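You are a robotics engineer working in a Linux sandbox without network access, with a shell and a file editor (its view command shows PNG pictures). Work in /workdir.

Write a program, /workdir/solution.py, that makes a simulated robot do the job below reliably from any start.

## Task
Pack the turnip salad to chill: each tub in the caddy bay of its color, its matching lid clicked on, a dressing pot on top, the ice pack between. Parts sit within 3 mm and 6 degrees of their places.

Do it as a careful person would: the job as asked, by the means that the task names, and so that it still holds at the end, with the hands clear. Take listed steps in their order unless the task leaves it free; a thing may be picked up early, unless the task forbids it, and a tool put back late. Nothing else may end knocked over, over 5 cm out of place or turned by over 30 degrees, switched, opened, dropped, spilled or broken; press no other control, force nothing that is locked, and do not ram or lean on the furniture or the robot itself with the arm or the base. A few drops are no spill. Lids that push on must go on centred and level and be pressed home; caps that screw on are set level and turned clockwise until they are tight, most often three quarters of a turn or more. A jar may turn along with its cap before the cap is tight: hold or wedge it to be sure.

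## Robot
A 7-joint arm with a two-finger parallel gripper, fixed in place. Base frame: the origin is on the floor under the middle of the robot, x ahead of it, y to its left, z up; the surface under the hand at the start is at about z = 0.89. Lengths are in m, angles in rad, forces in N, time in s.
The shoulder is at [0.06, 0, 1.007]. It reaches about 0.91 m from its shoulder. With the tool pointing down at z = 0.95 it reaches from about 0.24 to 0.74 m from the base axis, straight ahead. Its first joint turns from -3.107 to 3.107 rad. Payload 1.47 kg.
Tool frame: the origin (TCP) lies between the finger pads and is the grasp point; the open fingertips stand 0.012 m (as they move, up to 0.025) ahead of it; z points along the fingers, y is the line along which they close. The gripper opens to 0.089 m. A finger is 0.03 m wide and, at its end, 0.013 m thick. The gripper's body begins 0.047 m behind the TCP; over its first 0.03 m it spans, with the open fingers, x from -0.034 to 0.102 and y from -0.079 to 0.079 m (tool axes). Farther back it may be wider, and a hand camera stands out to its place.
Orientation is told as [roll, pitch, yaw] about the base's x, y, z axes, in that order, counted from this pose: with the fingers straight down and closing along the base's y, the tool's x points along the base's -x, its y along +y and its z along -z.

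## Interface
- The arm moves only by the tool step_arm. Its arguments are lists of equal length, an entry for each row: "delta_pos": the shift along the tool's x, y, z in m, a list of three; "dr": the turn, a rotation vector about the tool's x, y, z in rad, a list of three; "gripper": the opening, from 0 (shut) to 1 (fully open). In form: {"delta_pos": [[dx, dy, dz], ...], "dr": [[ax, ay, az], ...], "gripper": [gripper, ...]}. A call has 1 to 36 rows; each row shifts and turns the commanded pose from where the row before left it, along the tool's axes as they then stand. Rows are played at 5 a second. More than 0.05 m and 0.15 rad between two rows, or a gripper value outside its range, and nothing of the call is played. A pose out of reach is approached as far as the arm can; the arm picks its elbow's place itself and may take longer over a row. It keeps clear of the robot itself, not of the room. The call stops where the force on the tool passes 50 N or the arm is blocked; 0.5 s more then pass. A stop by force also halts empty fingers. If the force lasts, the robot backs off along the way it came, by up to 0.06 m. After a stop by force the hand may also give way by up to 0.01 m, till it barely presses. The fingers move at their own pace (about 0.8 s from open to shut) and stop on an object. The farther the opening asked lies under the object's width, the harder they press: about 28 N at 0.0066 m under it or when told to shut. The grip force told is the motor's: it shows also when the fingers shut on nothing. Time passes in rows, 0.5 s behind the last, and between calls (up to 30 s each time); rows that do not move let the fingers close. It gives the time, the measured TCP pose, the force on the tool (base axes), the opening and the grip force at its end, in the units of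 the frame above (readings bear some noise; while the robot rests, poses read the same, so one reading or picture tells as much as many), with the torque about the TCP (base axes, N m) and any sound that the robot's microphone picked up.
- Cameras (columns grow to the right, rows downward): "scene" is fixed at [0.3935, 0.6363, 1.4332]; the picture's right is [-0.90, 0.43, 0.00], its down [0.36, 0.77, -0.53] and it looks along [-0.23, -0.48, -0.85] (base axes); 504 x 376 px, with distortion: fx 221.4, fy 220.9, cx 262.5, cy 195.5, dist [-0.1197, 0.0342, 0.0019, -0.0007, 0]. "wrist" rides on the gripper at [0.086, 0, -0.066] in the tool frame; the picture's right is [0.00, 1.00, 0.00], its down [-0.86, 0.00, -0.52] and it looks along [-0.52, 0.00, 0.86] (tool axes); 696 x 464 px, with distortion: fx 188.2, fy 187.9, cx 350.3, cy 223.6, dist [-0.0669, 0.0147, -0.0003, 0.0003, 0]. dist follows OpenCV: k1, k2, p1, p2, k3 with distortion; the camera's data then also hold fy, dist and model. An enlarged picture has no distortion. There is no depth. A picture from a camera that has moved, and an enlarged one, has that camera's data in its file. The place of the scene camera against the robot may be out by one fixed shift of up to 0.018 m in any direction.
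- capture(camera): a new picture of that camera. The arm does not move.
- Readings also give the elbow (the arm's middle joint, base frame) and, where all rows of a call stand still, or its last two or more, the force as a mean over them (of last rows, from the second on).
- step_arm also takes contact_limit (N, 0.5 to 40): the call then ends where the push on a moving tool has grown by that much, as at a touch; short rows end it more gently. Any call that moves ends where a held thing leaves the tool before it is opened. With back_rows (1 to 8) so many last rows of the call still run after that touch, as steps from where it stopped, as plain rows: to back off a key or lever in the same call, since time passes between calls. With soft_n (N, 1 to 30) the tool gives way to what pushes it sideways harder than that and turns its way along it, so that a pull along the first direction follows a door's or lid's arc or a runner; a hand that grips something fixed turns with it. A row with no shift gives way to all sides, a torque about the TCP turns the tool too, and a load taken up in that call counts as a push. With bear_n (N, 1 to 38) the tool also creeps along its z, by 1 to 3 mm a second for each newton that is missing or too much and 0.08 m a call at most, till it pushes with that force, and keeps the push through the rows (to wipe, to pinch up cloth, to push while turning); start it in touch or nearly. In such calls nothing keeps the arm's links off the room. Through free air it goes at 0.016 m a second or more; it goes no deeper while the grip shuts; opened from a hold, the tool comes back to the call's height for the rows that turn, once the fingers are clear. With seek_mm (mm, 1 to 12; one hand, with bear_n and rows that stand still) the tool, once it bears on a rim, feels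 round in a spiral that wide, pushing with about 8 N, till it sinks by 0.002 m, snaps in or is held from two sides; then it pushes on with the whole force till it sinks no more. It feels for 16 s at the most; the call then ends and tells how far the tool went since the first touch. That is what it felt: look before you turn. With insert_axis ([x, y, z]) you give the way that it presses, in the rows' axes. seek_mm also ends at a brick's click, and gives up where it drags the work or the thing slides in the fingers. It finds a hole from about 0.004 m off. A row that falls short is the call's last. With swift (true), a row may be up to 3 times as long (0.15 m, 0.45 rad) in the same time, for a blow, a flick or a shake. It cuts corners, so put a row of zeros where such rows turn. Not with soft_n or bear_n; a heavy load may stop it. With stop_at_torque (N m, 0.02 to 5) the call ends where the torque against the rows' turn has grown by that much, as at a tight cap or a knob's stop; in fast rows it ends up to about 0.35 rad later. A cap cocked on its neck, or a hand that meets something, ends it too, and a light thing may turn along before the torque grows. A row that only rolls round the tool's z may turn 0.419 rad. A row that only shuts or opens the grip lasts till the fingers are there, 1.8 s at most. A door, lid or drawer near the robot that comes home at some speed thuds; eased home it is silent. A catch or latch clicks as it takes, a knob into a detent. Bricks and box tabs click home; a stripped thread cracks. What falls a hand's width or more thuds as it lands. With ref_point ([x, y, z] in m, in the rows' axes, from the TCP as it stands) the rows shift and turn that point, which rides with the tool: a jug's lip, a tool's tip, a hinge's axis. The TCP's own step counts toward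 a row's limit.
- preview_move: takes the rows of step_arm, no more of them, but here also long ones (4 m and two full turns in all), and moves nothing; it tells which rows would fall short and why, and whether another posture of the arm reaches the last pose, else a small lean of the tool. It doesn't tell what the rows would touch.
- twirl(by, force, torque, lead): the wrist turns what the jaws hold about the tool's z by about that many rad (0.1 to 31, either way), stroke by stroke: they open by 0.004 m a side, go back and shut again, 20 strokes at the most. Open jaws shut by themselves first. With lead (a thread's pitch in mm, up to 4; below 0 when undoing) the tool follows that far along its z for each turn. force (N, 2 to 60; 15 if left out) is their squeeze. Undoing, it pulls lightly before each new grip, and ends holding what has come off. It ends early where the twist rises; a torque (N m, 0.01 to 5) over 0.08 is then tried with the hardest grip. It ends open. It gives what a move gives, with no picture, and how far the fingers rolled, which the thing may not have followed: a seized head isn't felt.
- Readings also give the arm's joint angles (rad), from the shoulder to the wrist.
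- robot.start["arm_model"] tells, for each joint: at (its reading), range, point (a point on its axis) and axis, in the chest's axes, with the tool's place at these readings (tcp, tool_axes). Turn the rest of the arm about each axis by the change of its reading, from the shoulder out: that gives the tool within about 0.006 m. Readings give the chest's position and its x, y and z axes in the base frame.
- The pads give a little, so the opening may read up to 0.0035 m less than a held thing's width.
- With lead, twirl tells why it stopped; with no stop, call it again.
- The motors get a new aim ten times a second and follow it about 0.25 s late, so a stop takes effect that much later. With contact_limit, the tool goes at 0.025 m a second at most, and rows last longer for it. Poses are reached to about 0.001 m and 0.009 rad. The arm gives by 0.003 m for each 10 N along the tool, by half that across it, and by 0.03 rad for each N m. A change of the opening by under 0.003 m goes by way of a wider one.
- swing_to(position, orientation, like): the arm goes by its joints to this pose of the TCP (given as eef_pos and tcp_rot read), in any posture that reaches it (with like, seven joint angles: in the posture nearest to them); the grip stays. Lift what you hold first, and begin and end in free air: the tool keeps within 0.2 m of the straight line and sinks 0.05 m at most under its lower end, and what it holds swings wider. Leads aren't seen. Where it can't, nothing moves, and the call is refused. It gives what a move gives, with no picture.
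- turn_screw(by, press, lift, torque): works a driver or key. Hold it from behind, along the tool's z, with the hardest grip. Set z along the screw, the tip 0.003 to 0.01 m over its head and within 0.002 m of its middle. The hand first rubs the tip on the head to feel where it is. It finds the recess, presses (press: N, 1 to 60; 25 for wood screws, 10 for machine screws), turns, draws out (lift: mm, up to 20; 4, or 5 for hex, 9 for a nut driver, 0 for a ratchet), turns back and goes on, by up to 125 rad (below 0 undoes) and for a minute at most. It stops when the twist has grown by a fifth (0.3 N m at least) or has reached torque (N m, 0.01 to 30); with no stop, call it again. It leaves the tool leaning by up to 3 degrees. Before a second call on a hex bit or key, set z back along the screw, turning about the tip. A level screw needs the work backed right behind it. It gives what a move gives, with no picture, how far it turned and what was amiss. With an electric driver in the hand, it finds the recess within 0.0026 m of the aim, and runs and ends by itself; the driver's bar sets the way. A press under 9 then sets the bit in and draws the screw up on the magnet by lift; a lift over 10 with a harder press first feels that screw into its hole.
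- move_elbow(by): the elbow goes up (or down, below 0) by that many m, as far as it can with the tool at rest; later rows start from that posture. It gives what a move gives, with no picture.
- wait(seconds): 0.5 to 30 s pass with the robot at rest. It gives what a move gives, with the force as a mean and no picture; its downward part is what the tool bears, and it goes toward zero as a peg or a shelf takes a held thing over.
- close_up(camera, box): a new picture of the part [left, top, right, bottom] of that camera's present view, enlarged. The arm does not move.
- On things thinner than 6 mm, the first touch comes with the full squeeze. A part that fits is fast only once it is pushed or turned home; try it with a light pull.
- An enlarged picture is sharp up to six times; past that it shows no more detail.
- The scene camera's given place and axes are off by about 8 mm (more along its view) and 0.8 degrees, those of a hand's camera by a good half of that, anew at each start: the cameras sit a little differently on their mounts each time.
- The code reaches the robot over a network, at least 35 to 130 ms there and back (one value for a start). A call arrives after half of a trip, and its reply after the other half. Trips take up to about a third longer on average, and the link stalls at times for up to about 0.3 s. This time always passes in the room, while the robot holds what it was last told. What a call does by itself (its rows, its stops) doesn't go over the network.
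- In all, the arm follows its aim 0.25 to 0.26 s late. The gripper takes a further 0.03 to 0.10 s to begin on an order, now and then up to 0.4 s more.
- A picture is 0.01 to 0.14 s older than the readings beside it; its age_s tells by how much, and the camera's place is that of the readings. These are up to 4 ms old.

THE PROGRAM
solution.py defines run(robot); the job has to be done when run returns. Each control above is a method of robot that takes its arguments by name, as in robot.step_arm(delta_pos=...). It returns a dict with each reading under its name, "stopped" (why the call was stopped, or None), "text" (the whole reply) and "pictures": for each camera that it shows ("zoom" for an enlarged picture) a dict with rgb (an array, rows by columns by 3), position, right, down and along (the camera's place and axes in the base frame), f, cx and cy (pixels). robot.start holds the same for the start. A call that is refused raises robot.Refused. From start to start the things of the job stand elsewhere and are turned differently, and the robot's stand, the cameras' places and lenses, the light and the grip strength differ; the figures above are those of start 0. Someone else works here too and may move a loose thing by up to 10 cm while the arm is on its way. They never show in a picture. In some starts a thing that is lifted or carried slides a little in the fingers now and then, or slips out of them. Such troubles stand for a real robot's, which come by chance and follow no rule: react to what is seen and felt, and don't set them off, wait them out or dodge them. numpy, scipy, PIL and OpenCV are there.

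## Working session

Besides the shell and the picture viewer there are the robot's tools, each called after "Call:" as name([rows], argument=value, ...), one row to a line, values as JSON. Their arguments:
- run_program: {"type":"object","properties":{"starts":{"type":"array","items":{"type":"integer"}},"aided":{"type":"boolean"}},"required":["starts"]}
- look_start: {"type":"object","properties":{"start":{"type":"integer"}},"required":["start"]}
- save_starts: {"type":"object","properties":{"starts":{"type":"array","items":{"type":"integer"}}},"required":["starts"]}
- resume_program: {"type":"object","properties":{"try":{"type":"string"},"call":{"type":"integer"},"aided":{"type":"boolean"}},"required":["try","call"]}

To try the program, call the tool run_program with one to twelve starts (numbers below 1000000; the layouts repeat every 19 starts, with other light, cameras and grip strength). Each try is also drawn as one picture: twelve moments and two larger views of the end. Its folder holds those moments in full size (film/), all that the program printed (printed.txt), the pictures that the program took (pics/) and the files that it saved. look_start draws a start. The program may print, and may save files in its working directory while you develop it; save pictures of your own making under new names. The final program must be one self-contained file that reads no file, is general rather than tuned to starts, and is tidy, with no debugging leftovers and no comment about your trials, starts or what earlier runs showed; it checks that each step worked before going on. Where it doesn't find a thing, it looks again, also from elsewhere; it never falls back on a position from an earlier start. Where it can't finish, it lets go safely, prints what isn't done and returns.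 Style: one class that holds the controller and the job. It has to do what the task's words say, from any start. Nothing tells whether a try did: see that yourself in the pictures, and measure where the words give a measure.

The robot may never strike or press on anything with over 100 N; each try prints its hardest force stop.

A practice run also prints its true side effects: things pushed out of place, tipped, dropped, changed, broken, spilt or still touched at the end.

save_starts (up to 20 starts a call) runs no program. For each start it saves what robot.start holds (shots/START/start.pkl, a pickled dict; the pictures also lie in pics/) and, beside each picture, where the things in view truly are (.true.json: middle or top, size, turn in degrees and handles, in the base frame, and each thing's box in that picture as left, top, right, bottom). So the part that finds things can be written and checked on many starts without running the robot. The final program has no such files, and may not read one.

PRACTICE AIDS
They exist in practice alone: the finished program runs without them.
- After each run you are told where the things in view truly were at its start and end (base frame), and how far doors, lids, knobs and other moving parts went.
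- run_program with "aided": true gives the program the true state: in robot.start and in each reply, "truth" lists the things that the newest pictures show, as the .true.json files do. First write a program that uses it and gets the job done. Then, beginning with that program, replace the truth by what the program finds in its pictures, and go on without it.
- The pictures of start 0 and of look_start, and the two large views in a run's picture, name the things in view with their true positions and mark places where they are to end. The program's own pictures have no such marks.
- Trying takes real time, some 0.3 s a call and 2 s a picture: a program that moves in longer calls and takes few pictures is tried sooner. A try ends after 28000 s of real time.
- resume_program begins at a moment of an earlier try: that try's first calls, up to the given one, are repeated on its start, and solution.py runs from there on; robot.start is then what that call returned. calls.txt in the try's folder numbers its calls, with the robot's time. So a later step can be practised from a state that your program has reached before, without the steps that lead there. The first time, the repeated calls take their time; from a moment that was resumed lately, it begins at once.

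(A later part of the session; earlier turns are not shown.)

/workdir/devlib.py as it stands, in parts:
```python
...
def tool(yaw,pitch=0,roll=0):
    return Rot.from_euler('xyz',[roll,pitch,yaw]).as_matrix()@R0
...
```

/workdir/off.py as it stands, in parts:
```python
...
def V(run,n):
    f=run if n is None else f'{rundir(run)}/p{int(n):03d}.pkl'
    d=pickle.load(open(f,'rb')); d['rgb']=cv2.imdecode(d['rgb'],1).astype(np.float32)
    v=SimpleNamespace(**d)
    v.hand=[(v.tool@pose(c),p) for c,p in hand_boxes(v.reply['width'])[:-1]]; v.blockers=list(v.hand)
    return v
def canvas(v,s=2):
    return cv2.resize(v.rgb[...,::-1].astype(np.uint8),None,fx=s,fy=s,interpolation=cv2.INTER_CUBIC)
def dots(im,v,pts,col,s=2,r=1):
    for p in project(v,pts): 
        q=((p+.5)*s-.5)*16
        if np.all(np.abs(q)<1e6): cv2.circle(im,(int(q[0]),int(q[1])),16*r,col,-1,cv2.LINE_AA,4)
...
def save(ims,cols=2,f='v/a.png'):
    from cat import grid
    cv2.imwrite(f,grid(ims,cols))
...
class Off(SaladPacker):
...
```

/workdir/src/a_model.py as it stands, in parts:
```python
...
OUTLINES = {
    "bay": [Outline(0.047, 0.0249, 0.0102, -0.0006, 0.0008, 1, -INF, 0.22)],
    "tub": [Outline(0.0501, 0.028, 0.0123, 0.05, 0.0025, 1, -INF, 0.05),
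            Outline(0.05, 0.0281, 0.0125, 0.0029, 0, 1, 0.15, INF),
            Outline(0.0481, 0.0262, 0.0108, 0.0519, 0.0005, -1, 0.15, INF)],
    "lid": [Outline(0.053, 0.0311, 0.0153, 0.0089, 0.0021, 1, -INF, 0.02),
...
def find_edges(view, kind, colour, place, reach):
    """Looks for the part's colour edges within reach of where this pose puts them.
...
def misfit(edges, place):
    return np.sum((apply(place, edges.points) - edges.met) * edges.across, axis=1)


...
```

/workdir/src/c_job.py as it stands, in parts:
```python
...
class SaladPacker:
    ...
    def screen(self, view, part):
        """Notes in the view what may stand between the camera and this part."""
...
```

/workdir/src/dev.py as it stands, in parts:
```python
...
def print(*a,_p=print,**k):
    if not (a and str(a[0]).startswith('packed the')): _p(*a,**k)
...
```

Call:
run_program(starts=[2,3,4,5,6,9,11,13,14,15,16,17], aided=true)

```text
start 2: the program ran to its end; ended at 732 s after 549 calls; force stops 0; side effects: none; picture: runs/015_start2/film.png
truly, at the start (base frame, m): stoneware caddy middle [0.37, 0.359, 0.905], turned -45.0 degrees; red salad tub middle [0.145, 0.518, 0.92], turned -43.0 degrees; dressing pot middle [0.207, 0.416, 0.913], turned 122.0 degrees; yellow salad tub middle [0.117, 0.676, 0.92], turned -44.0 degrees; dressing pot middle [0.231, 0.464, 0.913], turned -45.0 degrees; green salad tub middle [0.21, 0.583, 0.92], turned -45.0 degrees; dressing pot middle [0.264, 0.498, 0.913], turned -45.0 degrees; blue salad tub middle [0.052, 0.611, 0.92], turned -46.0 degrees; dressing pot middle [0.297, 0.531, 0.913], turned -45.0 degrees; ice pack middle [0.485, 0.228, 0.937], turned 49.0 degrees; red tub lid middle [0.692, 0.11, 0.904],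 turned -42.0 degrees; yellow tub lid middle [0.631, 0.039, 0.904], turned -41.0 degrees; green tub lid middle [0.529, 0.128, 0.904], turned -40.0 degrees; blue tub lid middle [0.59, 0.199, 0.904], turned -39.0 degrees; tub tray middle [0.154, 0.574, 0.896], turned -45.0 degrees; processor speed dial middle [0.133, 0.804, 0.948], turned to 0.0 degrees (shut 0.0, open 100.0)
truly, at the end (base frame, m): stoneware caddy middle [0.37, 0.359, 0.905], turned -45.0 degrees; red salad tub middle [0.372, 0.439, 0.925], turned -45.0 degrees; dressing pot middle [0.367, 0.28, 0.973], turned 92.0 degrees; yellow salad tub middle [0.449, 0.362, 0.925], turned -45.0 degrees; dressing pot middle [0.371, 0.439, 0.973], turned -75.0 degrees; green salad tub middle [0.291, 0.357, 0.925], turned -45.0 degrees; dressing pot middle [0.45, 0.361, 0.973], turned -75.0 degrees; blue salad tub middle [0.368, 0.28, 0.925], turned -45.0 degrees; dressing pot middle [0.291, 0.356, 0.973], turned -45.0 degrees; ice pack middle [0.482, 0.23, 0.937], turned 49.0 degrees; red tub lid middle [0.372, 0.439, 0.954], turned -45.0 degrees; yellow tub lid middle [0.449, 0.362, 0.954], turned -44.0 degrees; green tub lid middle [0.291, 0.357, 0.954], turned -45.0 degrees; blue tub lid middle [0.368, 0.28, 0.954], turned -45.0 degrees; lid tray middle [0.587, 0.14, 0.896], turned -41.0 degrees; tub tray middle [0.154, 0.574, 0.896], turned -45.0 degrees
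truly, parts that move: processor speed dial turns from 0 (shut) to 100 (open) degrees: 0 at the start, 0 to 0 on the way, 0 at the end
the ice pack does not go into its place
the ice pack does not go into its place
the ice pack does not go into its place
the ice pack does not go into its place
the ice pack does not go into its place
not packed: ice pack

start 3: the program ran to its end; ended at 539 s after 414 calls; force stops 0; side effects: none; picture: runs/015_start3/film.png
truly, at the start (base frame, m): stoneware caddy middle [0.334, 0.323, 0.905], turned -45.0 degrees; red salad tub middle [0.091, 0.488, 0.92], turned -42.0 degrees; dressing pot middle [0.145, 0.402, 0.913], turned -44.0 degrees; yellow salad tub middle [0.06, 0.646, 0.92], turned -43.0 degrees; dressing pot middle [0.178, 0.436, 0.913], turned -44.0 degrees; green salad tub middle [0.155, 0.555, 0.92], turned -44.0 degrees; dressing pot middle [0.21, 0.47, 0.913], turned -44.0 degrees; blue salad tub middle [-0.004, 0.579, 0.92], turned -45.0 degrees; dressing pot middle [0.243, 0.503, 0.913], turned -44.0 degrees; ice pack middle [0.481, 0.157, 0.937], turned 51.0 degrees; red tub lid middle [0.693, 0.046, 0.904], turned -40.0 degrees; yellow tub lid middle [0.634, -0.027, 0.904], turned -39.0 degrees; green tub lid middle [0.529, 0.058, 0.904], turned -38.0 degrees; blue tub lid middle [0.588, 0.131, 0.904], turned -37.0 degrees; lid tray middle [0.586, 0.072, 0.896], turned -39.0 degrees; sponge middle [0.622, 0.283, 0.906]
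truly, at the end (base frame, m): stoneware caddy middle [0.335, 0.323, 0.905], turned -45.0 degrees; red salad tub middle [0.338, 0.403, 0.925], turned -45.0 degrees; dressing pot middle [0.255, 0.32, 0.973], turned -74.0 degrees; yellow salad tub middle [0.415, 0.326, 0.925], turned -45.0 degrees; dressing pot middle [0.414, 0.325, 0.973], turned -74.0 degrees; green salad tub middle [0.256, 0.321, 0.925], turned -45.0 degrees; dressing pot middle [0.333, 0.244, 0.973], turned -74.0 degrees; blue salad tub middle [0.333, 0.244, 0.925], turned -45.0 degrees; dressing pot middle [0.337, 0.402, 0.973], turned -44.0 degrees; ice pack middle [0.335, 0.324, 0.942], turned 135.0 degrees; red tub lid middle [0.338, 0.403, 0.954], turned -45.0 degrees; yellow tub lid middle [0.415, 0.326, 0.954], turned -45.0 degrees; green tub lid middle [0.256, 0.321, 0.954], turned -45.0 degrees; blue tub lid middle [0.333, 0.244, 0.954], turned -45.0 degrees; sponge middle [0.622, 0.283, 0.906]; lid tray middle [0.586, 0.072, 0.896], turned -39.0 degrees
truly, parts that move: processor speed dial turns from 0 (shut) to 100 (open) degrees: 0 at the start, 0 to 0 on the way, 0 at the end
everything is packed

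start 4: the program ran to its end; ended at 811 s after 581 calls; force stops 0; side effects: none; picture: runs/015_start4/film.png
truly, at the start (base frame, m): stoneware caddy middle [0.427, 0.284, 0.905], turned -48.0 degrees; red salad tub middle [0.206, 0.44, 0.92], turned -42.0 degrees; dressing pot middle [0.26, 0.354, 0.913], turned -44.0 degrees; yellow salad tub middle [0.176, 0.597, 0.92], turned -43.0 degrees; dressing pot middle [0.293, 0.388, 0.913], turned -44.0 degrees; green salad tub middle [0.27, 0.506, 0.92], turned -44.0 degrees; dressing pot middle [0.326, 0.422, 0.913], turned -44.0 degrees; blue salad tub middle [0.112, 0.531, 0.92], turned -45.0 degrees; dressing pot middle [0.358, 0.455, 0.913], turned -44.0 degrees; ice pack middle [0.594, 0.144, 0.937], turned 46.0 degrees; red tub lid middle [0.794, 0.014, 0.904], turned -45.0 degrees; yellow tub lid middle [0.728, -0.053, 0.904], turned -44.0 degrees; green tub lid middle [0.631, 0.041, 0.904], turned -43.0 degrees; blue tub lid middle [0.697, 0.108, 0.904], turned -42.0 degrees
truly, at the end (base frame, m): stoneware caddy middle [0.427, 0.284, 0.905], turned -48.0 degrees; red salad tub middle [0.434, 0.363, 0.925], turned -48.0 degrees; dressing pot middle [0.422, 0.205, 0.973], turned -74.0 degrees; yellow salad tub middle [0.508, 0.282, 0.925], turned -49.0 degrees; dressing pot middle [0.435, 0.363, 0.973], turned -43.0 degrees; green salad tub middle [0.348, 0.286, 0.925], turned -48.0 degrees; dressing pot middle [0.508, 0.282, 0.973], turned -74.0 degrees; blue salad tub middle [0.421, 0.205, 0.925], turned -48.0 degrees; dressing pot middle [0.348, 0.285, 0.973], turned -44.0 degrees; ice pack middle [0.595, 0.145, 0.937], turned 47.0 degrees; red tub lid middle [0.434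, 0.363, 0.954], turned -48.0 degrees; yellow tub lid middle [0.508, 0.282, 0.954], turned -48.0 degrees; green tub lid middle [0.348, 0.286, 0.954], turned -48.0 degrees; blue tub lid middle [0.421, 0.205, 0.954], turned -48.0 degrees; tub tray middle [0.214, 0.496, 0.896], turned -44.0 degrees; sponge middle [0.728, 0.248, 0.906]
truly, parts that move: processor speed dial turns from 0 (shut) to 100 (open) degrees: 0 at the start, 0 to 0 on the way, 0 at the end
the ice pack does not go into its place
the ice pack does not go into its place
the ice pack does not go into its place
the ice pack does not go into its place
the ice pack does not go into its place
not packed: ice pack

start 5: the program ran to its end; ended at 579 s after 429 calls; force stops 0; side effects: none; picture: runs/015_start5/film.png
truly, at the start (base frame, m): stoneware caddy middle [0.405, 0.394, 0.905], turned -45.0 degrees; red salad tub middle [0.166, 0.554, 0.92], turned -44.0 degrees; dressing pot middle [0.217, 0.466, 0.913], turned -46.0 degrees; yellow salad tub middle [0.141, 0.712, 0.92], turned -45.0 degrees; dressing pot middle [0.251, 0.498, 0.913], turned -46.0 degrees; green salad tub middle [0.232, 0.618, 0.92], turned -46.0 degrees; dressing pot middle [0.284, 0.531, 0.913], turned -46.0 degrees; blue salad tub middle [0.075, 0.648, 0.92], turned -47.0 degrees; dressing pot middle [0.318, 0.564, 0.913], turned -46.0 degrees; ice pack middle [0.529, 0.262, 0.937], turned 46.0 degrees; red tub lid middle [0.73, 0.133, 0.904], turned -45.0 degrees; yellow tub lid middle [0.665, 0.065, 0.904], turned -44.0 degrees; green tub lid middle [0.568, 0.159, 0.904], turned -43.0 degrees; blue tub lid middle [0.633, 0.227, 0.904], turned -42.0 degrees; tub tray middle [0.176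, 0.61, 0.896], turned -46.0 degrees
truly, at the end (base frame, m): stoneware caddy middle [0.405, 0.394, 0.905], turned -45.0 degrees; red salad tub middle [0.407, 0.475, 0.925], turned -45.0 degrees; dressing pot middle [0.404, 0.316, 0.973], turned -76.0 degrees; yellow salad tub middle [0.484, 0.397, 0.925], turned -45.0 degrees; dressing pot middle [0.408, 0.475, 0.973], turned -76.0 degrees; green salad tub middle [0.325, 0.392, 0.925], turned -45.0 degrees; dressing pot middle [0.484, 0.398, 0.973], turned -76.0 degrees; blue salad tub middle [0.403, 0.315, 0.925], turned -45.0 degrees; dressing pot middle [0.324, 0.392, 0.973], turned -46.0 degrees; ice pack middle [0.407, 0.393, 0.942], turned 135.0 degrees; red tub lid middle [0.407, 0.475, 0.954], turned -45.0 degrees; yellow tub lid middle [0.484, 0.397, 0.954], turned -45.0 degrees; green tub lid middle [0.325, 0.392, 0.954], turned -45.0 degrees; blue tub lid middle [0.403, 0.315, 0.954], turned -45.0 degrees; sponge middle [0.693, 0.354, 0.906]; tub tray middle [0.176, 0.61, 0.896], turned -46.0 degrees
truly, parts that move: processor speed dial turns from 0 (shut) to 100 (open) degrees: 0 at the start, 0 to 0 on the way, 0 at the end
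the ice pack does not go into its place
everything is packed

start 6: the program ran to its end; ended at 587 s after 424 calls; force stops 0; side effects: none; picture: runs/015_start6/film.png
truly, at the start (base frame, m): stoneware caddy middle [0.37, 0.288, 0.905], turned -45.0 degrees; red salad tub middle [0.145, 0.448, 0.92], turned -43.0 degrees; dressing pot middle [0.197, 0.36, 0.913], turned -45.0 degrees; yellow salad tub middle [0.117, 0.605, 0.92], turned -44.0 degrees; dressing pot middle [0.231, 0.394, 0.913], turned -45.0 degrees; green salad tub middle [0.21, 0.513, 0.92], turned -45.0 degrees; dressing pot middle [0.264, 0.427, 0.913], turned -45.0 degrees; blue salad tub middle [0.063, 0.53, 0.92], turned 44.0 degrees; dressing pot middle [0.297, 0.46, 0.913], turned -45.0 degrees; ice pack middle [0.513, 0.139, 0.937], turned 49.0 degrees; red tub lid middle [0.72, 0.021, 0.904], turned -42.0 degrees; yellow tub lid middle [0.659, -0.05, 0.904], turned -41.0 degrees; green tub lid middle [0.557, 0.039, 0.904], turned -40.0 degrees; blue tub lid middle [0.619, 0.109, 0.904], turned -39.0 degrees; lid tray middle [0.615, 0.05, 0.896], turned -41.0 degrees
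truly, at the end (base frame, m): stoneware caddy middle [0.37, 0.288, 0.905], turned -45.0 degrees; red salad tub middle [0.373, 0.368, 0.925], turned -45.0 degrees; dressing pot middle [0.372, 0.368, 0.973], turned -75.0 degrees; yellow salad tub middle [0.117, 0.605, 0.92], turned -44.0 degrees; dressing pot middle [0.292, 0.285, 0.973], turned -75.0 degrees; green salad tub middle [0.291, 0.286, 0.925], turned -45.0 degrees; dressing pot middle [0.264, 0.427, 0.913], turned -45.0 degrees; blue salad tub middle [0.368, 0.208, 0.925], turned -45.0 degrees; dressing pot middle [0.369, 0.207, 0.973], turned -74.0 degrees; ice pack middle [0.371, 0.287, 0.942], turned 135.0 degrees; red tub lid middle [0.373, 0.368, 0.954], turned -45.0 degrees; yellow tub lid middle [0.659, -0.05, 0.904], turned -41.0 degrees; green tub lid middle [0.291, 0.286, 0.954], turned -45.0 degrees; blue tub lid middle [0.368, 0.208, 0.954], turned -45.0 degrees; sponge middle [0.658, 0.248, 0.906]; lid tray middle [0.615, 0.05, 0.896], turned -41.0 degrees
truly, parts that move: processor speed dial turns from 0 (shut) to 100 (open) degrees: 0 at the start, 0 to 0 on the way, 0 at the end
found no free grasp on the yellow tub
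found no free grasp on the yellow tub
found no free grasp on the yellow tub
found no free grasp on the yellow tub
found no free grasp on the yellow tub
the ice pack does not go into its place
the ice pack does not go into its place
not packed: yellow tub, yellow lid, pot for the yellow lid

start 9: the program ran to its end; ended at 504 s after 379 calls; force stops 0; side effects: none; picture: runs/015_start9/film.png
truly, at the start (base frame, m): stoneware caddy middle [0.437, 0.356, 0.905], turned -45.0 degrees; red salad tub middle [0.203, 0.509, 0.92], turned -44.0 degrees; dressing pot middle [0.254, 0.42, 0.913], turned -46.0 degrees; yellow salad tub middle [0.18, 0.667, 0.92], turned -45.0 degrees; dressing pot middle [0.288, 0.453, 0.913], turned -46.0 degrees; green salad tub middle [0.27, 0.572, 0.92], turned -46.0 degrees; dressing pot middle [0.322, 0.485, 0.913], turned -46.0 degrees; blue salad tub middle [0.113, 0.604, 0.92], turned -47.0 degrees; dressing pot middle [0.356, 0.518, 0.913], turned -46.0 degrees; ice pack middle [0.6, 0.215, 0.937], turned 45.0 degrees; red tub lid middle [0.799, 0.083, 0.904], turned -46.0 degrees; yellow tub lid middle [0.733, 0.017, 0.904], turned -45.0 degrees; green tub lid middle [0.637, 0.112, 0.904], turned -44.0 degrees; blue tub lid middle [0.703, 0.179, 0.904], turned -43.0 degrees
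truly, at the end (base frame, m): stoneware caddy middle [0.437, 0.356, 0.905], turned -45.0 degrees; red salad tub middle [0.44, 0.436, 0.925], turned -45.0 degrees; dressing pot middle [0.436, 0.278, 0.973], turned -76.0 degrees; yellow salad tub middle [0.518, 0.359, 0.925], turned -45.0 degrees; dressing pot middle [0.518, 0.359, 0.973], turned -86.0 degrees; green salad tub middle [0.358, 0.355, 0.925], turned -45.0 degrees; dressing pot middle [0.44, 0.436, 0.973], turned -46.0 degrees; blue salad tub middle [0.435, 0.277, 0.925], turned -45.0 degrees; dressing pot middle [0.358, 0.355, 0.973], turned -46.0 degrees; ice pack middle [0.439, 0.356, 0.942], turned 135.0 degrees; red tub lid middle [0.44, 0.436, 0.954], turned -46.0 degrees; yellow tub lid middle [0.518, 0.359, 0.954], turned -45.0 degrees; green tub lid middle [0.358, 0.355, 0.954], turned -45.0 degrees; blue tub lid middle [0.435, 0.277, 0.954], turned -45.0 degrees; sponge middle [0.728, 0.318, 0.906]; lid tray middle [0.696, 0.12, 0.896], turned -45.0 degrees
truly, parts that move: processor speed dial turns from 0 (shut) to 100 (open) degrees: 0 at the start, 0 to 0 on the way, 0 at the end
everything is packed

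start 11: the program ran to its end; ended at 481 s after 350 calls; force stops 0; side effects: none; picture: runs/015_start11/film.png
truly, at the start (base frame, m): stoneware caddy middle [0.334, 0.253, 0.905], turned -45.0 degrees; red salad tub middle [0.098, 0.402, 0.92], turned -44.0 degrees; dressing pot middle [0.148, 0.314, 0.913], turned -46.0 degrees; yellow salad tub middle [0.074, 0.561, 0.92], turned -45.0 degrees; dressing pot middle [0.182, 0.346, 0.913], turned -46.0 degrees; green salad tub middle [0.164, 0.466, 0.92], turned -46.0 degrees; dressing pot middle [0.216, 0.379, 0.913], turned -46.0 degrees; blue salad tub middle [0.007, 0.497, 0.92], turned -47.0 degrees; dressing pot middle [0.25, 0.411, 0.913], turned -46.0 degrees; ice pack middle [0.478, 0.109, 0.937], turned 43.0 degrees; red tub lid middle [0.672, -0.03, 0.904], turned -48.0 degrees; yellow tub lid middle [0.603, -0.094, 0.904], turned -47.0 degrees; green tub lid middle [0.511, 0.004, 0.904], turned -46.0 degrees; blue tub lid middle [0.58, 0.068, 0.904], turned -45.0 degrees; sponge middle [0.622, 0.212, 0.906]; tub tray middle [0.108, 0.458, 0.896], turned -46.0 degrees
truly, at the end (base frame, m): stoneware caddy middle [0.334, 0.253, 0.905], turned -45.0 degrees; red salad tub middle [0.338, 0.332, 0.925], turned -45.0 degrees; dressing pot middle [0.338, 0.332, 0.973], turned -76.0 degrees; yellow salad tub middle [0.414, 0.256, 0.925], turned -44.0 degrees; dressing pot middle [0.414, 0.257, 0.973], turned -77.0 degrees; green salad tub middle [0.255, 0.251, 0.925], turned -45.0 degrees; dressing pot middle [0.332, 0.173, 0.973], turned -77.0 degrees; blue salad tub middle [0.332, 0.174, 0.925], turned -45.0 degrees; dressing pot middle [0.255, 0.251, 0.973], turned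 -46.0 degrees; ice pack middle [0.336, 0.253, 0.942], turned 135.0 degrees; red tub lid middle [0.338, 0.332, 0.954], turned -45.0 degrees; yellow tub lid middle [0.414, 0.256, 0.954], turned -44.0 degrees; green tub lid middle [0.255, 0.251, 0.954], turned -45.0 degrees; blue tub lid middle [0.332, 0.174, 0.954], turned -45.0 degrees; sponge middle [0.622, 0.212, 0.906]; lid tray middle [0.57, 0.01, 0.896], turned -47.0 degrees
truly, parts that move: processor speed dial turns from 0 (shut) to 100 (open) degrees: 0 at the start, 0 to 0 on the way, 0 at the end
the blue tub slipped out of the fingers
the pot for the yellow lid has moved
everything is packed

start 13: the program ran to its end; ended at 485 s after 367 calls; force stops 0; side effects: none; picture: runs/015_start13/film.png
truly, at the start (base frame, m): stoneware caddy middle [0.334, 0.323, 0.905], turned -45.0 degrees; red salad tub middle [0.099, 0.474, 0.92], turned -42.0 degrees; dressing pot middle [0.153, 0.387, 0.913], turned -44.0 degrees; yellow salad tub middle [0.069, 0.631, 0.92], turned -43.0 degrees; dressing pot middle [0.186, 0.421, 0.913], turned -44.0 degrees; green salad tub middle [0.163, 0.54, 0.92], turned -44.0 degrees; dressing pot middle [0.218, 0.455, 0.913], turned -44.0 degrees; blue salad tub middle [0.005, 0.565, 0.92], turned -45.0 degrees; dressing pot middle [0.251, 0.489, 0.913], turned -44.0 degrees; ice pack middle [0.462, 0.213, 0.937], turned 40.0 degrees; red tub lid middle [0.647, 0.062, 0.904], turned -51.0 degrees; yellow tub lid middle [0.574, 0.002, 0.904], turned -50.0 degrees; green tub lid middle [0.488, 0.107, 0.904], turned -49.0 degrees; blue tub lid middle [0.561, 0.166, 0.904], turned -48.0 degrees; sponge middle [0.622, 0.283, 0.906]; lid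 tray middle [0.548, 0.109, 0.896], turned -50.0 degrees
truly, at the end (base frame, m): stoneware caddy middle [0.334, 0.323, 0.905], turned -45.0 degrees; red salad tub middle [0.338, 0.403, 0.925], turned -45.0 degrees; dressing pot middle [0.339, 0.403, 0.973], turned -74.0 degrees; yellow salad tub middle [0.414, 0.327, 0.925], turned -45.0 degrees; dressing pot middle [0.415, 0.327, 0.973], turned -74.0 degrees; green salad tub middle [0.255, 0.322, 0.925], turned -45.0 degrees; dressing pot middle [0.255, 0.322, 0.973], turned -45.0 degrees; blue salad tub middle [0.333, 0.244, 0.925], turned -45.0 degrees; dressing pot middle [0.333, 0.244, 0.973], turned -74.0 degrees; ice pack middle [0.335, 0.323, 0.942], turned 136.0 degrees; red tub lid middle [0.338, 0.403, 0.954], turned -45.0 degrees; yellow tub lid middle [0.414, 0.327, 0.954], turned -45.0 degrees; green tub lid middle [0.255, 0.322, 0.954], turned -45.0 degrees; blue tub lid middle [0.333, 0.244, 0.954], turned -45.0 degrees; sponge middle [0.622, 0.283, 0.906]; lid tray middle [0.548, 0.109, 0.896], turned -50.0 degrees
truly, parts that move: processor speed dial turns from 0 (shut) to 100 (open) degrees: 0 at the start, 0 to 0 on the way, 0 at the end
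everything is packed

start 14: the program ran to its end; ended at 508 s after 390 calls; force stops 0; side effects: none; picture: runs/015_start14/film.png
truly, at the start (base frame, m): stoneware caddy middle [0.511, 0.217, 0.905], turned -45.0 degrees; red salad tub middle [0.273, 0.382, 0.92], turned -44.0 degrees; dressing pot middle [0.325, 0.294, 0.913], turned -46.0 degrees; yellow salad tub middle [0.248, 0.54, 0.92], turned -45.0 degrees; dressing pot middle [0.358, 0.327, 0.913], turned -46.0 degrees; green salad tub middle [0.339, 0.447, 0.92], turned -46.0 degrees; dressing pot middle [0.392, 0.36, 0.913], turned -46.0 degrees; blue salad tub middle [0.182, 0.476, 0.92], turned -47.0 degrees; dressing pot middle [0.426, 0.393, 0.913], turned -46.0 degrees; ice pack middle [0.652, 0.082, 0.937], turned 46.0 degrees; red tub lid middle [0.852, -0.048, 0.904], turned -45.0 degrees; yellow tub lid middle [0.786, -0.115, 0.904], turned -44.0 degrees; green tub lid middle [0.69, -0.021, 0.904], turned -43.0 degrees; blue tub lid middle [0.755, 0.046, 0.904], turned -42.0 degrees; tub tray middle [0.283, 0.438, 0.896], turned -46.0 degrees; processor speed dial middle [0.275, 0.662, 0.948], turned to 0.0 degrees (shut 0.0, open 100.0)
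truly, at the end (base frame, m): stoneware caddy middle [0.511, 0.217, 0.905], turned -45.0 degrees; red salad tub middle [0.515, 0.297, 0.925], turned -45.0 degrees; dressing pot middle [0.592, 0.22, 0.973], turned -84.0 degrees; yellow salad tub middle [0.592, 0.22, 0.925], turned -45.0 degrees; dressing pot middle [0.433, 0.215, 0.973], turned -76.0 degrees; green salad tub middle [0.432, 0.215, 0.925], turned -45.0 degrees; dressing pot middle [0.515, 0.297, 0.973], turned -46.0 degrees; blue salad tub middle [0.509, 0.139, 0.925], turned -45.0 degrees; dressing pot middle [0.509, 0.139, 0.973], turned -75.0 degrees; ice pack middle [0.512, 0.217, 0.942], turned 135.0 degrees; red tub lid middle [0.515, 0.297, 0.954], turned -45.0 degrees; yellow tub lid middle [0.592, 0.22, 0.954], turned -45.0 degrees; green tub lid middle [0.432, 0.215, 0.954], turned -45.0 degrees; blue tub lid middle [0.509, 0.139, 0.954], turned -45.0 degrees; sponge middle [0.799, 0.177, 0.906]; lid tray middle [0.748, -0.012, 0.896], turned -44.0 degrees
truly, parts that move: processor speed dial turns from 0 (shut) to 100 (open) degrees: 0 at the start, 0 to 0 on the way, 0 at the end
the ice pack slipped out of the fingers
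everything is packed

start 15: the program ran to its end; ended at 514 s after 348 calls; force stops 0; side effects: none; picture: runs/015_start15/film.png
truly, at the start (base frame, m): stoneware caddy middle [0.348, 0.279, 0.905], turned -43.0 degrees; red salad tub middle [0.145, 0.448, 0.92], turned -43.0 degrees; dressing pot middle [0.198, 0.36, 0.913], turned -45.0 degrees; yellow salad tub middle [0.117, 0.605, 0.92], turned -44.0 degrees; dressing pot middle [0.231, 0.394, 0.913], turned -45.0 degrees; green salad tub middle [0.21, 0.513, 0.92], turned -45.0 degrees; dressing pot middle [0.264, 0.427, 0.913], turned -45.0 degrees; blue salad tub middle [0.052, 0.54, 0.92], turned -46.0 degrees; dressing pot middle [0.297, 0.46, 0.913], turned -45.0 degrees; ice pack middle [0.488, 0.166, 0.937], turned 48.0 degrees; red tub lid middle [0.704, 0.054, 0.904], turned -46.0 degrees; yellow tub lid middle [0.632, -0.025, 0.904], turned -42.0 degrees; green tub lid middle [0.531, 0.065, 0.904], turned -41.0 degrees; blue tub lid middle [0.593, 0.135, 0.904], turned -40.0 degrees; tub tray middle [0.154, 0.503, 0.896], turned -45.0 degrees; salad bowl lid middle [0.405, 0.616, 0.9], turned 155.0 degrees
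truly, at the end (base frame, m): stoneware caddy middle [0.348, 0.279, 0.905], turned -43.0 degrees; red salad tub middle [0.349, 0.359, 0.925], turned -43.0 degrees; dressing pot middle [0.35, 0.359, 0.973], turned -75.0 degrees; yellow salad tub middle [0.428, 0.285, 0.925], turned -43.0 degrees; dressing pot middle [0.349, 0.2, 0.973], turned -75.0 degrees; green salad tub middle [0.269, 0.275, 0.925], turned -43.0 degrees; dressing pot middle [0.269, 0.275, 0.973], turned -45.0 degrees; blue salad tub middle [0.349, 0.2, 0.925], turned -43.0 degrees; dressing pot middle [0.428, 0.285, 0.973], turned -75.0 degrees; ice pack middle [0.35, 0.279, 0.942], turned 137.0 degrees; red tub lid middle [0.349, 0.359, 0.954], turned -43.0 degrees; yellow tub lid middle [0.428, 0.285, 0.954], turned -43.0 degrees; green tub lid middle [0.269, 0.275, 0.954], turned -43.0 degrees; blue tub lid middle [0.349, 0.2, 0.954], turned -43.0 degrees; lid tray middle [0.589, 0.076, 0.896], turned -42.0 degrees; sponge middle [0.658, 0.247, 0.906]
truly, parts that move: processor speed dial turns from 0 (shut) to 100 (open) degrees: 0 at the start, 0 to 0 on the way, 0 at the end
everything is packed

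start 16: the program ran to its end; ended at 600 s after 446 calls; force stops 0; side effects: none; picture: runs/015_start16/film.png
truly, at the start (base frame, m): stoneware caddy middle [0.476, 0.323, 0.905], turned -45.0 degrees; red salad tub middle [0.243, 0.47, 0.92], turned -44.0 degrees; dressing pot middle [0.295, 0.382, 0.913], turned -46.0 degrees; yellow salad tub middle [0.218, 0.628, 0.92], turned -45.0 degrees; dressing pot middle [0.329, 0.414, 0.913], turned -46.0 degrees; green salad tub middle [0.309, 0.534, 0.92], turned -46.0 degrees; dressing pot middle [0.362, 0.447, 0.913], turned -46.0 degrees; blue salad tub middle [0.164, 0.555, 0.92], turned 137.0 degrees; dressing pot middle [0.396, 0.48, 0.913], turned -46.0 degrees; ice pack middle [0.593, 0.196, 0.937], turned 47.0 degrees; red tub lid middle [0.797, 0.071, 0.904], turned -44.0 degrees; yellow tub lid middle [0.733, 0.002, 0.904], turned -43.0 degrees; green tub lid middle [0.634, 0.094, 0.904], turned -42.0 degrees; blue tub lid middle [0.698, 0.163, 0.904], turned -41.0 degrees; tub tray middle [0.253, 0.525, 0.896], turned -46.0 degrees
truly, at the end (base frame, m): stoneware caddy middle [0.476, 0.323, 0.905], turned -45.0 degrees; red salad tub middle [0.477, 0.403, 0.925], turned -45.0 degrees; dressing pot middle [0.472, 0.244, 0.973], turned -76.0 degrees; yellow salad tub middle [0.555, 0.327, 0.925], turned -45.0 degrees; dressing pot middle [0.397, 0.321, 0.973], turned -46.0 degrees; green salad tub middle [0.397, 0.321, 0.925], turned -45.0 degrees; dressing pot middle [0.555, 0.326, 0.973], turned -76.0 degrees; blue salad tub middle [0.473, 0.244, 0.925], turned 135.0 degrees; dressing pot middle [0.477, 0.402, 0.973], turned -45.0 degrees; ice pack middle [0.473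, 0.326, 0.953], turned 136.0 degrees; red tub lid middle [0.477, 0.403, 0.954], turned -45.0 degrees; yellow tub lid middle [0.555, 0.327, 0.954], turned -45.0 degrees; green tub lid middle [0.397, 0.321, 0.954], turned -45.0 degrees; blue tub lid middle [0.473, 0.244, 0.954], turned -45.0 degrees; sponge middle [0.764, 0.283, 0.906]; lid tray middle [0.692, 0.104, 0.896], turned -43.0 degrees
truly, parts that move: processor speed dial turns from 0 (shut) to 100 (open) degrees: 0 at the start, 0 to 0 on the way, 0 at the end
the ice pack has moved
the ice pack has moved
the ice pack has moved
the ice pack has moved
not packed: ice pack

start 17: the program ran to its end; ended at 586 s after 421 calls; force stops 0; side effects: none; picture: runs/015_start17/film.png
truly, at the start (base frame, m): stoneware caddy middle [0.405, 0.323, 0.905], turned -45.0 degrees; red salad tub middle [0.168, 0.476, 0.92], turned -42.0 degrees; dressing pot middle [0.223, 0.39, 0.913], turned -44.0 degrees; yellow salad tub middle [0.137, 0.633, 0.92], turned -43.0 degrees; dressing pot middle [0.255, 0.424, 0.913], turned -44.0 degrees; green salad tub middle [0.232, 0.542, 0.92], turned -44.0 degrees; dressing pot middle [0.288, 0.458, 0.913], turned -44.0 degrees; blue salad tub middle [0.073, 0.566, 0.92], turned -45.0 degrees; dressing pot middle [0.32, 0.492, 0.913], turned -44.0 degrees; ice pack middle [0.539, 0.175, 0.937], turned 44.0 degrees; red tub lid middle [0.735, 0.039, 0.904], turned -47.0 degrees; yellow tub lid middle [0.667, -0.026, 0.904], turned -46.0 degrees; green tub lid middle [0.573, 0.071, 0.904], turned -45.0 degrees; blue tub lid middle [0.641, 0.136, 0.904], turned -44.0 degrees; tub tray middle [0.176, 0.532, 0.896], turned -44.0 degrees
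truly, at the end (base frame, m): stoneware caddy middle [0.405, 0.323, 0.905], turned -45.0 degrees; red salad tub middle [0.408, 0.402, 0.925], turned -45.0 degrees; dressing pot middle [0.326, 0.321, 0.973], turned -73.0 degrees; yellow salad tub middle [0.485, 0.326, 0.925], turned -45.0 degrees; dressing pot middle [0.407, 0.402, 0.973], turned -73.0 degrees; green salad tub middle [0.326, 0.321, 0.925], turned -45.0 degrees; dressing pot middle [0.484, 0.326, 0.973], turned -74.0 degrees; blue salad tub middle [0.403, 0.243, 0.925], turned -45.0 degrees; dressing pot middle [0.403, 0.243, 0.973], turned -74.0 degrees; ice pack middle [0.405, 0.324, 0.942], turned 135.0 degrees; red tub lid middle [0.408, 0.402, 0.954], turned -45.0 degrees; yellow tub lid middle [0.485, 0.326, 0.954], turned -45.0 degrees; green tub lid middle [0.326, 0.321, 0.954], turned -45.0 degrees; blue tub lid middle [0.403, 0.243, 0.954], turned -45.0 degrees; sponge middle [0.693, 0.283, 0.906]; lid tray middle [0.632, 0.078, 0.896], turned -46.0 degrees
truly, parts that move: processor speed dial turns from 0 (shut) to 100 (open) degrees: 0 at the start, 0 to 0 on the way, 0 at the end
everything is packed
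```

```bash
cd /workdir; for s in 2 4 5 6 16; do echo == $s; grep -A1 "grip ice" runs/015_start$s/log.txt | grep -v "^--" | cut -c1-130 | head -8; done; echo; grep -A12 "grip ice" runs/015_start16/log.txt | cut -c1-130 | tail -14; for s in 3 9 11 13 14 15 17; do grep -A1 "grip ice" runs/015_start$s/log.txt | grep -v "^--" | cut -c1-130 | head -4; done
```

```text
== 2
  p76 grip ice pack d [-6.3  0.5  4.4] [-0.2 -3.1  0.1] pitch -0.0 err [ 3.  -2.3 -4.4] yaw -0.4 truetilt 0
  lower False off [ 0.2 -0.2 11.8] F [-0.3, -0.4, -2.0] [0.01, 0.0, -0.01]
  p77 grip ice pack d [ 0.   0.2 -0. ] [-0.1 -0.1  0.1] pitch 0.06 err [ 2.2 -2.3 -5. ] yaw 0.0 truetilt 3
  lower False off [ 0.6 -0.1 11.3] F [1.4, -0.4, -1.1] [-0.01, -0.02, 0.0]
  p78 grip ice pack d [ 0.1  0.  -0.1] [-0.  0. -0.] pitch 0.06 err [ 2.7 -2.  -4.1] yaw 0.0 truetilt 3
  lower False off [ 0.9 -1.1  9.7] F [1.4, -0.5, -2.9] [-0.07, -0.11, 0.02]
  p85 grip ice pack d [-3.3  0.1  1.5] [-0.  -1.2  0.1] pitch 0.0 err [ 1.5 -1.1 -1.1] yaw -0.3 truetilt 0
  lower False off [ 0.9  0.  11.7] F [-0.1, -0.7, -3.2] [-0.01, 0.01, 0.03]
== 4
  p76 grip ice pack d [-5.5  0.9  4. ] [-0.3 -3.7  0.4] pitch 0.0 err [ 2.7 -1.2 -3.6] yaw -0.5 truetilt 0
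  lower False off [ 0.7 -0.9  8.9] F [0.6, -0.1, -2.6] [0.01, -0.02, -0.01]
  p77 grip ice pack d [ 0.3 -0.1  0. ] [0.1 0.2 0.1] pitch 0.07 err [ 2.2 -1.3 -3.8] yaw -0.1 truetilt 4
  lower False off [-0.7  0.6 11.7] F [0.0, 0.0, -2.3] [-0.03, -0.01, -0.01]
  p78 grip ice pack d [-0.2 -0.  -0. ] [ 0.  -0.1 -0.1] pitch 0.06 err [ 1.9 -1.8 -3.8] yaw -0.7 truetilt 3
  lower False off [-0.3  0.1 10.9] F [-0.1, -0.5, -2.2] [0.02, 0.01, -0.02]
  p85 grip ice pack d [-5.1  0.7  3.9] [-0.1 -3.3  0.5] pitch 0.0 err [ 2.1 -1.7 -3.4] yaw -0.4 truetilt 0
  lower False off [ 0.3 -0.3  9.9] F [0.4, -0.9, -2.9] [-0.06, -0.05, 0.04]
== 5
  p81 grip ice pack d [-6.7  1.3  4.6] [-0.3 -3.6  0.6] pitch -0.01 err [ 3.7 -1.4 -5.2] yaw -0.8 truetilt 0
  lower False off [ 0.5 -0.3 10.6] F [0.3, -1.4, -1.0] [0.02, -0.01, 0.01]
  p82 grip ice pack d [-0.1 -0.   0.1] [ 0.  -0.1  0.1] pitch 0.06 err [ 2.8 -1.  -5.6] yaw -0.8 truetilt 4
  lower False off [-0.3  0.3 11.1] F [0.0, -0.6, -1.9] [0.04, 0.06, 0.02]
  p83 grip ice pack d [ 0.5 -0.1 -0.3] [ 0.1  0.3 -0.1] pitch 0.06 err [ 2.9 -1.4 -4.7] yaw -0.7 truetilt 4
  lower False off [ 1.7 -1.1  8.7] F [0.6, -1.3, -1.5] [-0.06, -0.05, 0.01]
  p90 grip ice pack d [-4.   3.7 10. ] [-1.4 -1.   0. ] pitch -0.0 err [  3.9   0.4 -10.3] yaw -0.3 truetilt 0
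  lower True off [1.1 0.1 5.1] F [1.0, 0.5, -2.6] [0.03, -0.1, 0.03]
== 6
  p68 grip ice pack d [-11.   -1.6   2. ] [ 0.4 -2.1  0.3] pitch 0.0 err [ 7.6 -9.4 -6.1] yaw 0.3 truetilt 0
  lower False off [ 1.  -0.  12.9] F [0.1, -0.8, -2.4] [-0.03, 0.01, -0.08]
  p69 grip ice pack d [ 0.2  0.1 -0.4] [-0.   0.7 -0. ] pitch 0.04 err [ 7.6 -9.4 -6.1] yaw -0.2 truetilt 2
  lower False off [ 0.1 -0.2 14.1] F [0.5, -0.4, -3.0] [0.0, 0.01, 0.02]
  p70 grip ice pack d [-0.1 -0.  -0. ] [ 0.  0. -0.] pitch 0.03 err [ 7.7 -9.5 -6.2] yaw -0.2 truetilt 2
  lower False off [ 0.9  1.1 14.5] F [0.0, -1.3, -1.8] [0.02, 0.02, 0.0]
  p85 grip ice pack d [-5.2 -1.   4.1] [ 0.4 -3.1 -0.6] pitch 0.01 err [ 1.6 -2.9 -3.7] yaw 1.1 truetilt 1
  lower False off [-0.7 -0.9 10.9] F [0.5, -1.2, -1.3] [0.0, 0.0, 0.01]
== 16
  p76 grip ice pack d [-11.7  -1.4   8.4] [ 0.5 -7.5  1.2] pitch 0.0 err [ 3.6 -4.4 -9.3] yaw -1.7 truetilt 0
  lower True off [-0.1 -0.9  1.3] F [-0.3, -0.7, -2.5] [-0.01, -0.01, -0.04]

  p76 grip ice pack d [-11.7  -1.4   8.4] [ 0.5 -7.5  1.2] pitch 0.0 err [ 3.6 -4.4 -9.3] yaw -1.7 truetilt 0
  lower True off [-0.1 -0.9  1.3] F [-0.3, -0.7, -2.5] [-0.01, -0.01, -0.04]
  p77 update ice pack False sc 0.81 sp 2.25 z 0.8843 tilt 8.0 err [  7.4  -9.2 -26.1] yaw -0.2 truetilt 8
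  p78 discover ice pack [0.472 0.327 0.899] err [ -1.2   1.5 -11.1] yaw -0.7 truetilt 8
  p79 update ice pack True sc 0.62 sp 0.27 z 0.8989 tilt 0.0 err [  3.1  -2.5 -11.1] yaw -0.9 truetilt 8
STEP pack ice pack True call 377 t 518.8 cpu 73 elb 1.14 j1 2.03
  p80 update pot for the red lid True sc 1.00 sp 0.09 z 0.9535 tilt 0.0 err [ 0.6  0.6 -0.5] yaw 0.0 truetilt 0
  p81 update pot for the yellow lid True sc 0.98 sp 0.10 z 0.9535 tilt 0.0 err [ 0.1  0.2 -0.5] yaw 0.0 truetilt 0
  p82 update pot for the green lid True sc 1.00 sp 0.10 z 0.9535 tilt 0.0 err [-0.5  0.4 -0.5] yaw 0.0 truetilt 0
  p83 update pot for the blue lid True sc 0.98 sp 0.10 z 0.9535 tilt 0.0 err [ 0.3  0.2 -0.5] yaw 0.0 truetilt 0
  p84 update ice pack True sc 0.99 sp 0.95 z 0.9098 tilt 9.0 err [-0.3  0.3 -0.7] yaw -0.2 truetilt 8
STEP inspect  True call 387 t 527.5 cpu 75 elb 1.14 j1 2.03
  p85 update red lid True sc 0.96 sp 0.06 z 0.9429 tilt 0.0 err [ 0.3  0.2 -0.8] yaw 0.4 truetilt 0
  p76 grip ice pack d [ 2.7 -0.6 -1.7] [0.2 0.5 0.1] pitch 0.0 err [-1.8  1.7  2.3] yaw -0.1 truetilt 0
  lower False off [-0.5  0.2 18.4] F [-0.4, 0.6, -0.8] [-0.03, 0.0, 0.0]
  p77 grip ice pack d [ 0.5 -0.1 -1.1] [ 0.   1.1 -0.1] pitch -0.01 err [-1.9  1.6  3.6] yaw 0.2 truetilt 1
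  lower False off [-0.3 -0.  19.7] F [0.2, -0.4, -2.5] [-0.02, 0.0, -0.02]
  p78 grip ice pack d [-7.   1.4 13. ] [-0.6 -4.6  0.6] pitch 0.01 err [ 3.4 -2.3 -5.9] yaw -0.2 truetilt 1
  lower False off [0.3 0.2 8.7] F [0.5, -0.8, -1.9] [0.01, 0.02, 0.01]
  p79 grip ice pack d [ 0.7  0.1 -0.4] [-0.   0.6  0.1] pitch 0.08 err [ 2.6 -1.  -5.4] yaw -0.7 truetilt 5
  lower True off [ 2.1 -0.8  6.6] F [0.8, -1.0, -2.4] [-0.13, -0.03, -0.04]
  p84 grip ice pack d [ 2.  -0.1 -2. ] [0.1 1.1 0.3] pitch 0.0 err [-0.6  1.3  2.4] yaw -0.3 truetilt 0
  lower True off [0.6 0.8 2.8] F [-0.9, -0.3, -1.9] [0.01, 0.04, 0.03]
  p76 grip ice pack d [ 0.5  0.2 -0.7] [-0.   0.3  0.1] pitch -0.0 err [-0.2  0.2  1.4] yaw 0.1 truetilt 0
  lower True off [-0.4  0.4  0.5] F [-0.4, 0.3, -1.9] [0.01, 0.03, -0.04]
  p84 grip ice pack d [-0.8 -0.4  2.3] [0.1 0.2 0. ] pitch -0.0 err [-0.2 -0.6  0.5] yaw -0.4 truetilt 0
  lower True off [ 0.2 -1.1 -0.1] F [0.6, -0.6, -2.7] [-0.01, -0.01, -0.01]
  p78 grip ice pack d [ 1.8 -0.  -1.6] [0. 1. 0.] pitch 0.0 err [-0.4  1.1  1. ] yaw -0.4 truetilt 0
  lower True off [0.1 0.3 1.9] F [-0.1, 0.3, -2.4] [0.01, -0.01, 0.02]
  p78 grip ice pack d [ 2.6 -0.6 -0.6] [0.2 1.5 0.3] pitch -0.0 err [-0.8  0.7  2. ] yaw -0.5 truetilt 0
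  lower False off [ 0.3  0.5 14.6] F [0.8, 0.0, -2.5] [-0.01, -0.05, -0.01]
  p79 grip ice pack d [-1.2 -0.2  0.7] [ 0.  -0.6  0.1] pitch -0.03 err [-0.3  0.8  1.3] yaw -0.5 truetilt 2
  lower False off [-0.7 -1.3 14.4] F [0.3, 0.4, -1.7] [-0.02, -0.02, 0.01]
```

```bash
cd /workdir; cat > t10.py <<'E'
from off import *
ims=[]
for a in sys.argv[1:]:
    run,n=a.split(':')
    v=V(run,int(n)); o=Off(v); p=o.held; o.screen(v,p)
    T=v.tool@v.grip
    e=find_edges(v,p.kind,p.colour,T,0.004); m=misfit(e,T)*1000
    print(a,[(int(k),round(float(e.found[e.sides==k].mean()),2),round(float(np.median(m[e.sides==k])),2)) for k in np.unique(e.sides)])
    s=2; im=canvas(v,s); dots(im,v,e.met[e.found]+OUTLINES[p.kind][0].bead*e.across[e.found],(255,0,255),s); ims.append(im[100:,520:880])
save(ims,5)
E
python3 t10.py 015_start2:76 015_start4:76 015_start5:81 015_start6:68 015_start16:76 015_start3:76 015_start9:84 015_start11:76 015_start17:78 015_start15:78
```

```text
015_start2:76 [(0, 1.0, 0.64), (1, 0.78, 2.09), (2, 1.0, -0.25), (3, 0.84, -0.19)]
015_start4:76 [(0, 1.0, -0.09), (1, 0.8, 2.12), (2, 1.0, -0.51), (3, 0.97, -0.09)]
015_start5:81 [(0, 1.0, 0.74), (1, 0.77, 2.57), (2, 1.0, -0.5), (3, 0.91, -0.26)]
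015_start6:68 [(0, 1.0, -1.81), (1, 0.8, -0.37), (2, 1.0, -3.34), (3, 0.84, 1.02)]
015_start16:76 [(0, 1.0, 0.86), (1, 0.8, 2.02), (2, 1.0, -0.66), (3, 0.89, 0.48)]
015_start3:76 [(0, 0.17, 5.15), (1, 0.81, -0.57), (2, 1.0, -0.39), (3, 0.91, 0.36)]Traceback (most recent call last):
  File "/workdir/t10.py", line 5, in <module>
    v=V(run,int(n)); o=Off(v); p=o.held; o.screen(v,p)
                                         ~~~~~~~~^^^^^
  File "<string>", line 747, in screen
AttributeError: 'NoneType' object has no attribute 'kind'
```

View /workdir/v/a.png

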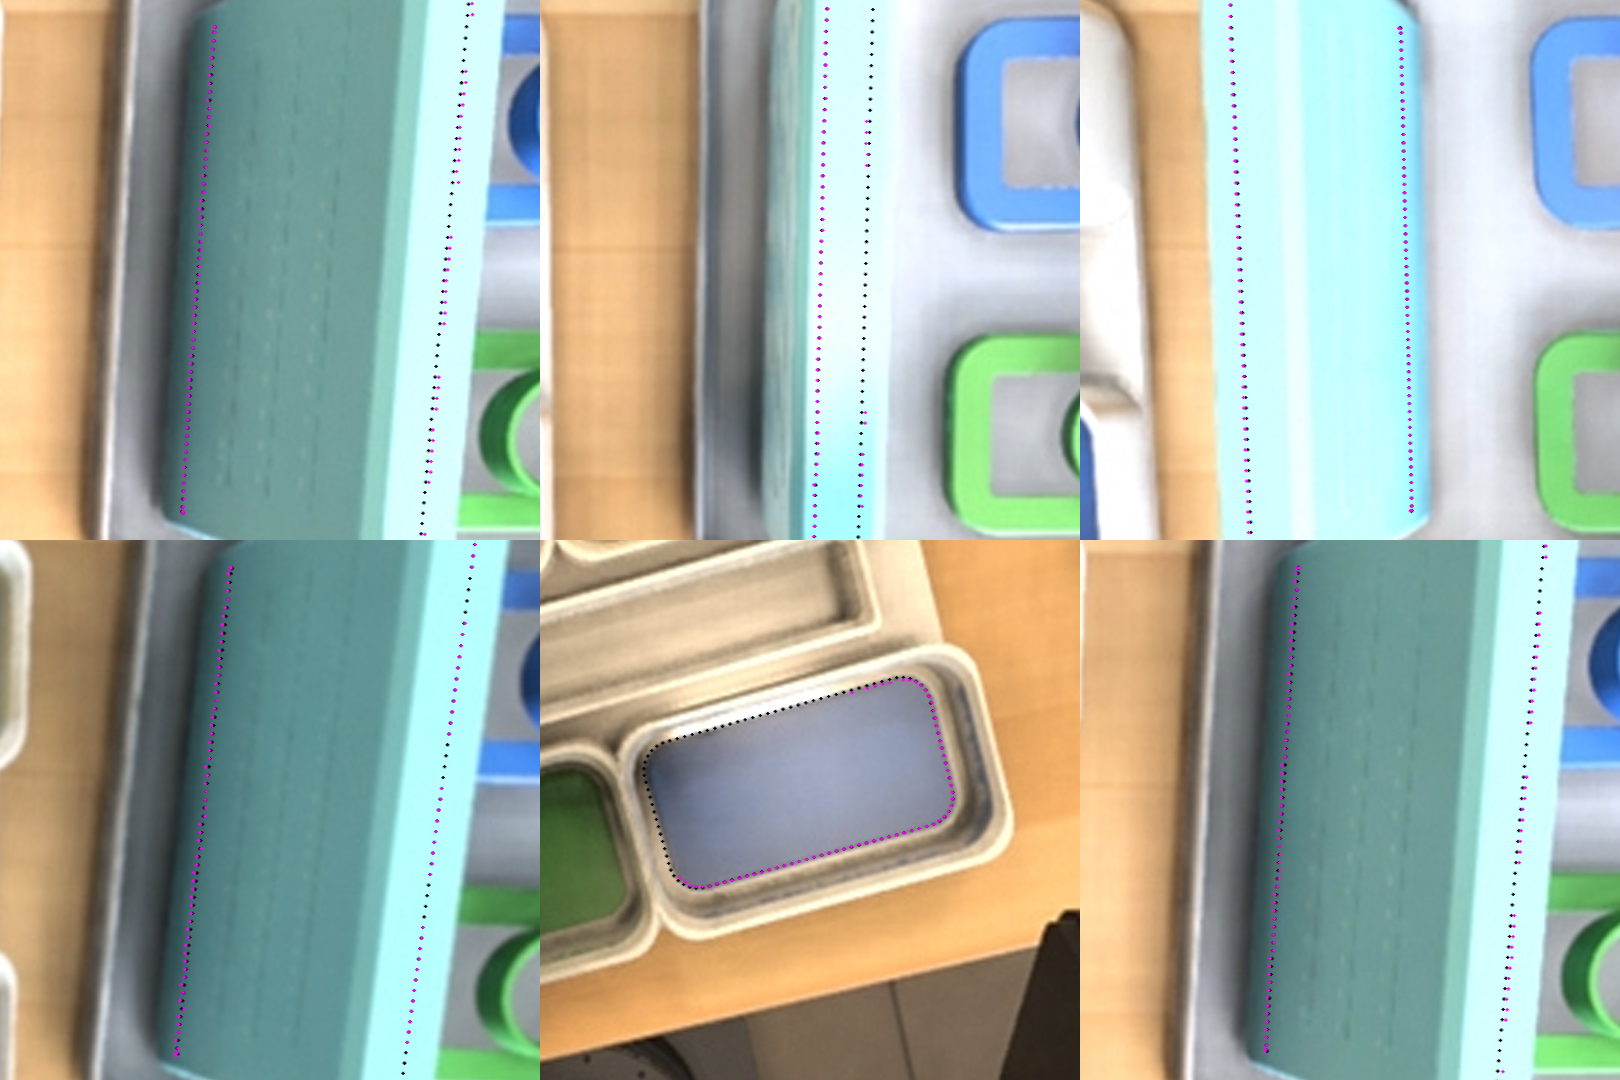

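```bash
cd /workdir; python3 t10.py 015_start2:76 015_start4:76 015_start5:81 015_start6:68 015_start16:76 015_start3:76 015_start11:84 015_start17:78 >/dev/null; python3 -c "
import cv2;im=cv2.imread('/workdir/v/a.png');print(im.shape);cv2.imwrite('/workdir/v/a.png',cv2.resize(im,None,fx=.8,fy=.8,interpolation=cv2.INTER_AREA))"
```

```text
(1640, 1800, 3)
```

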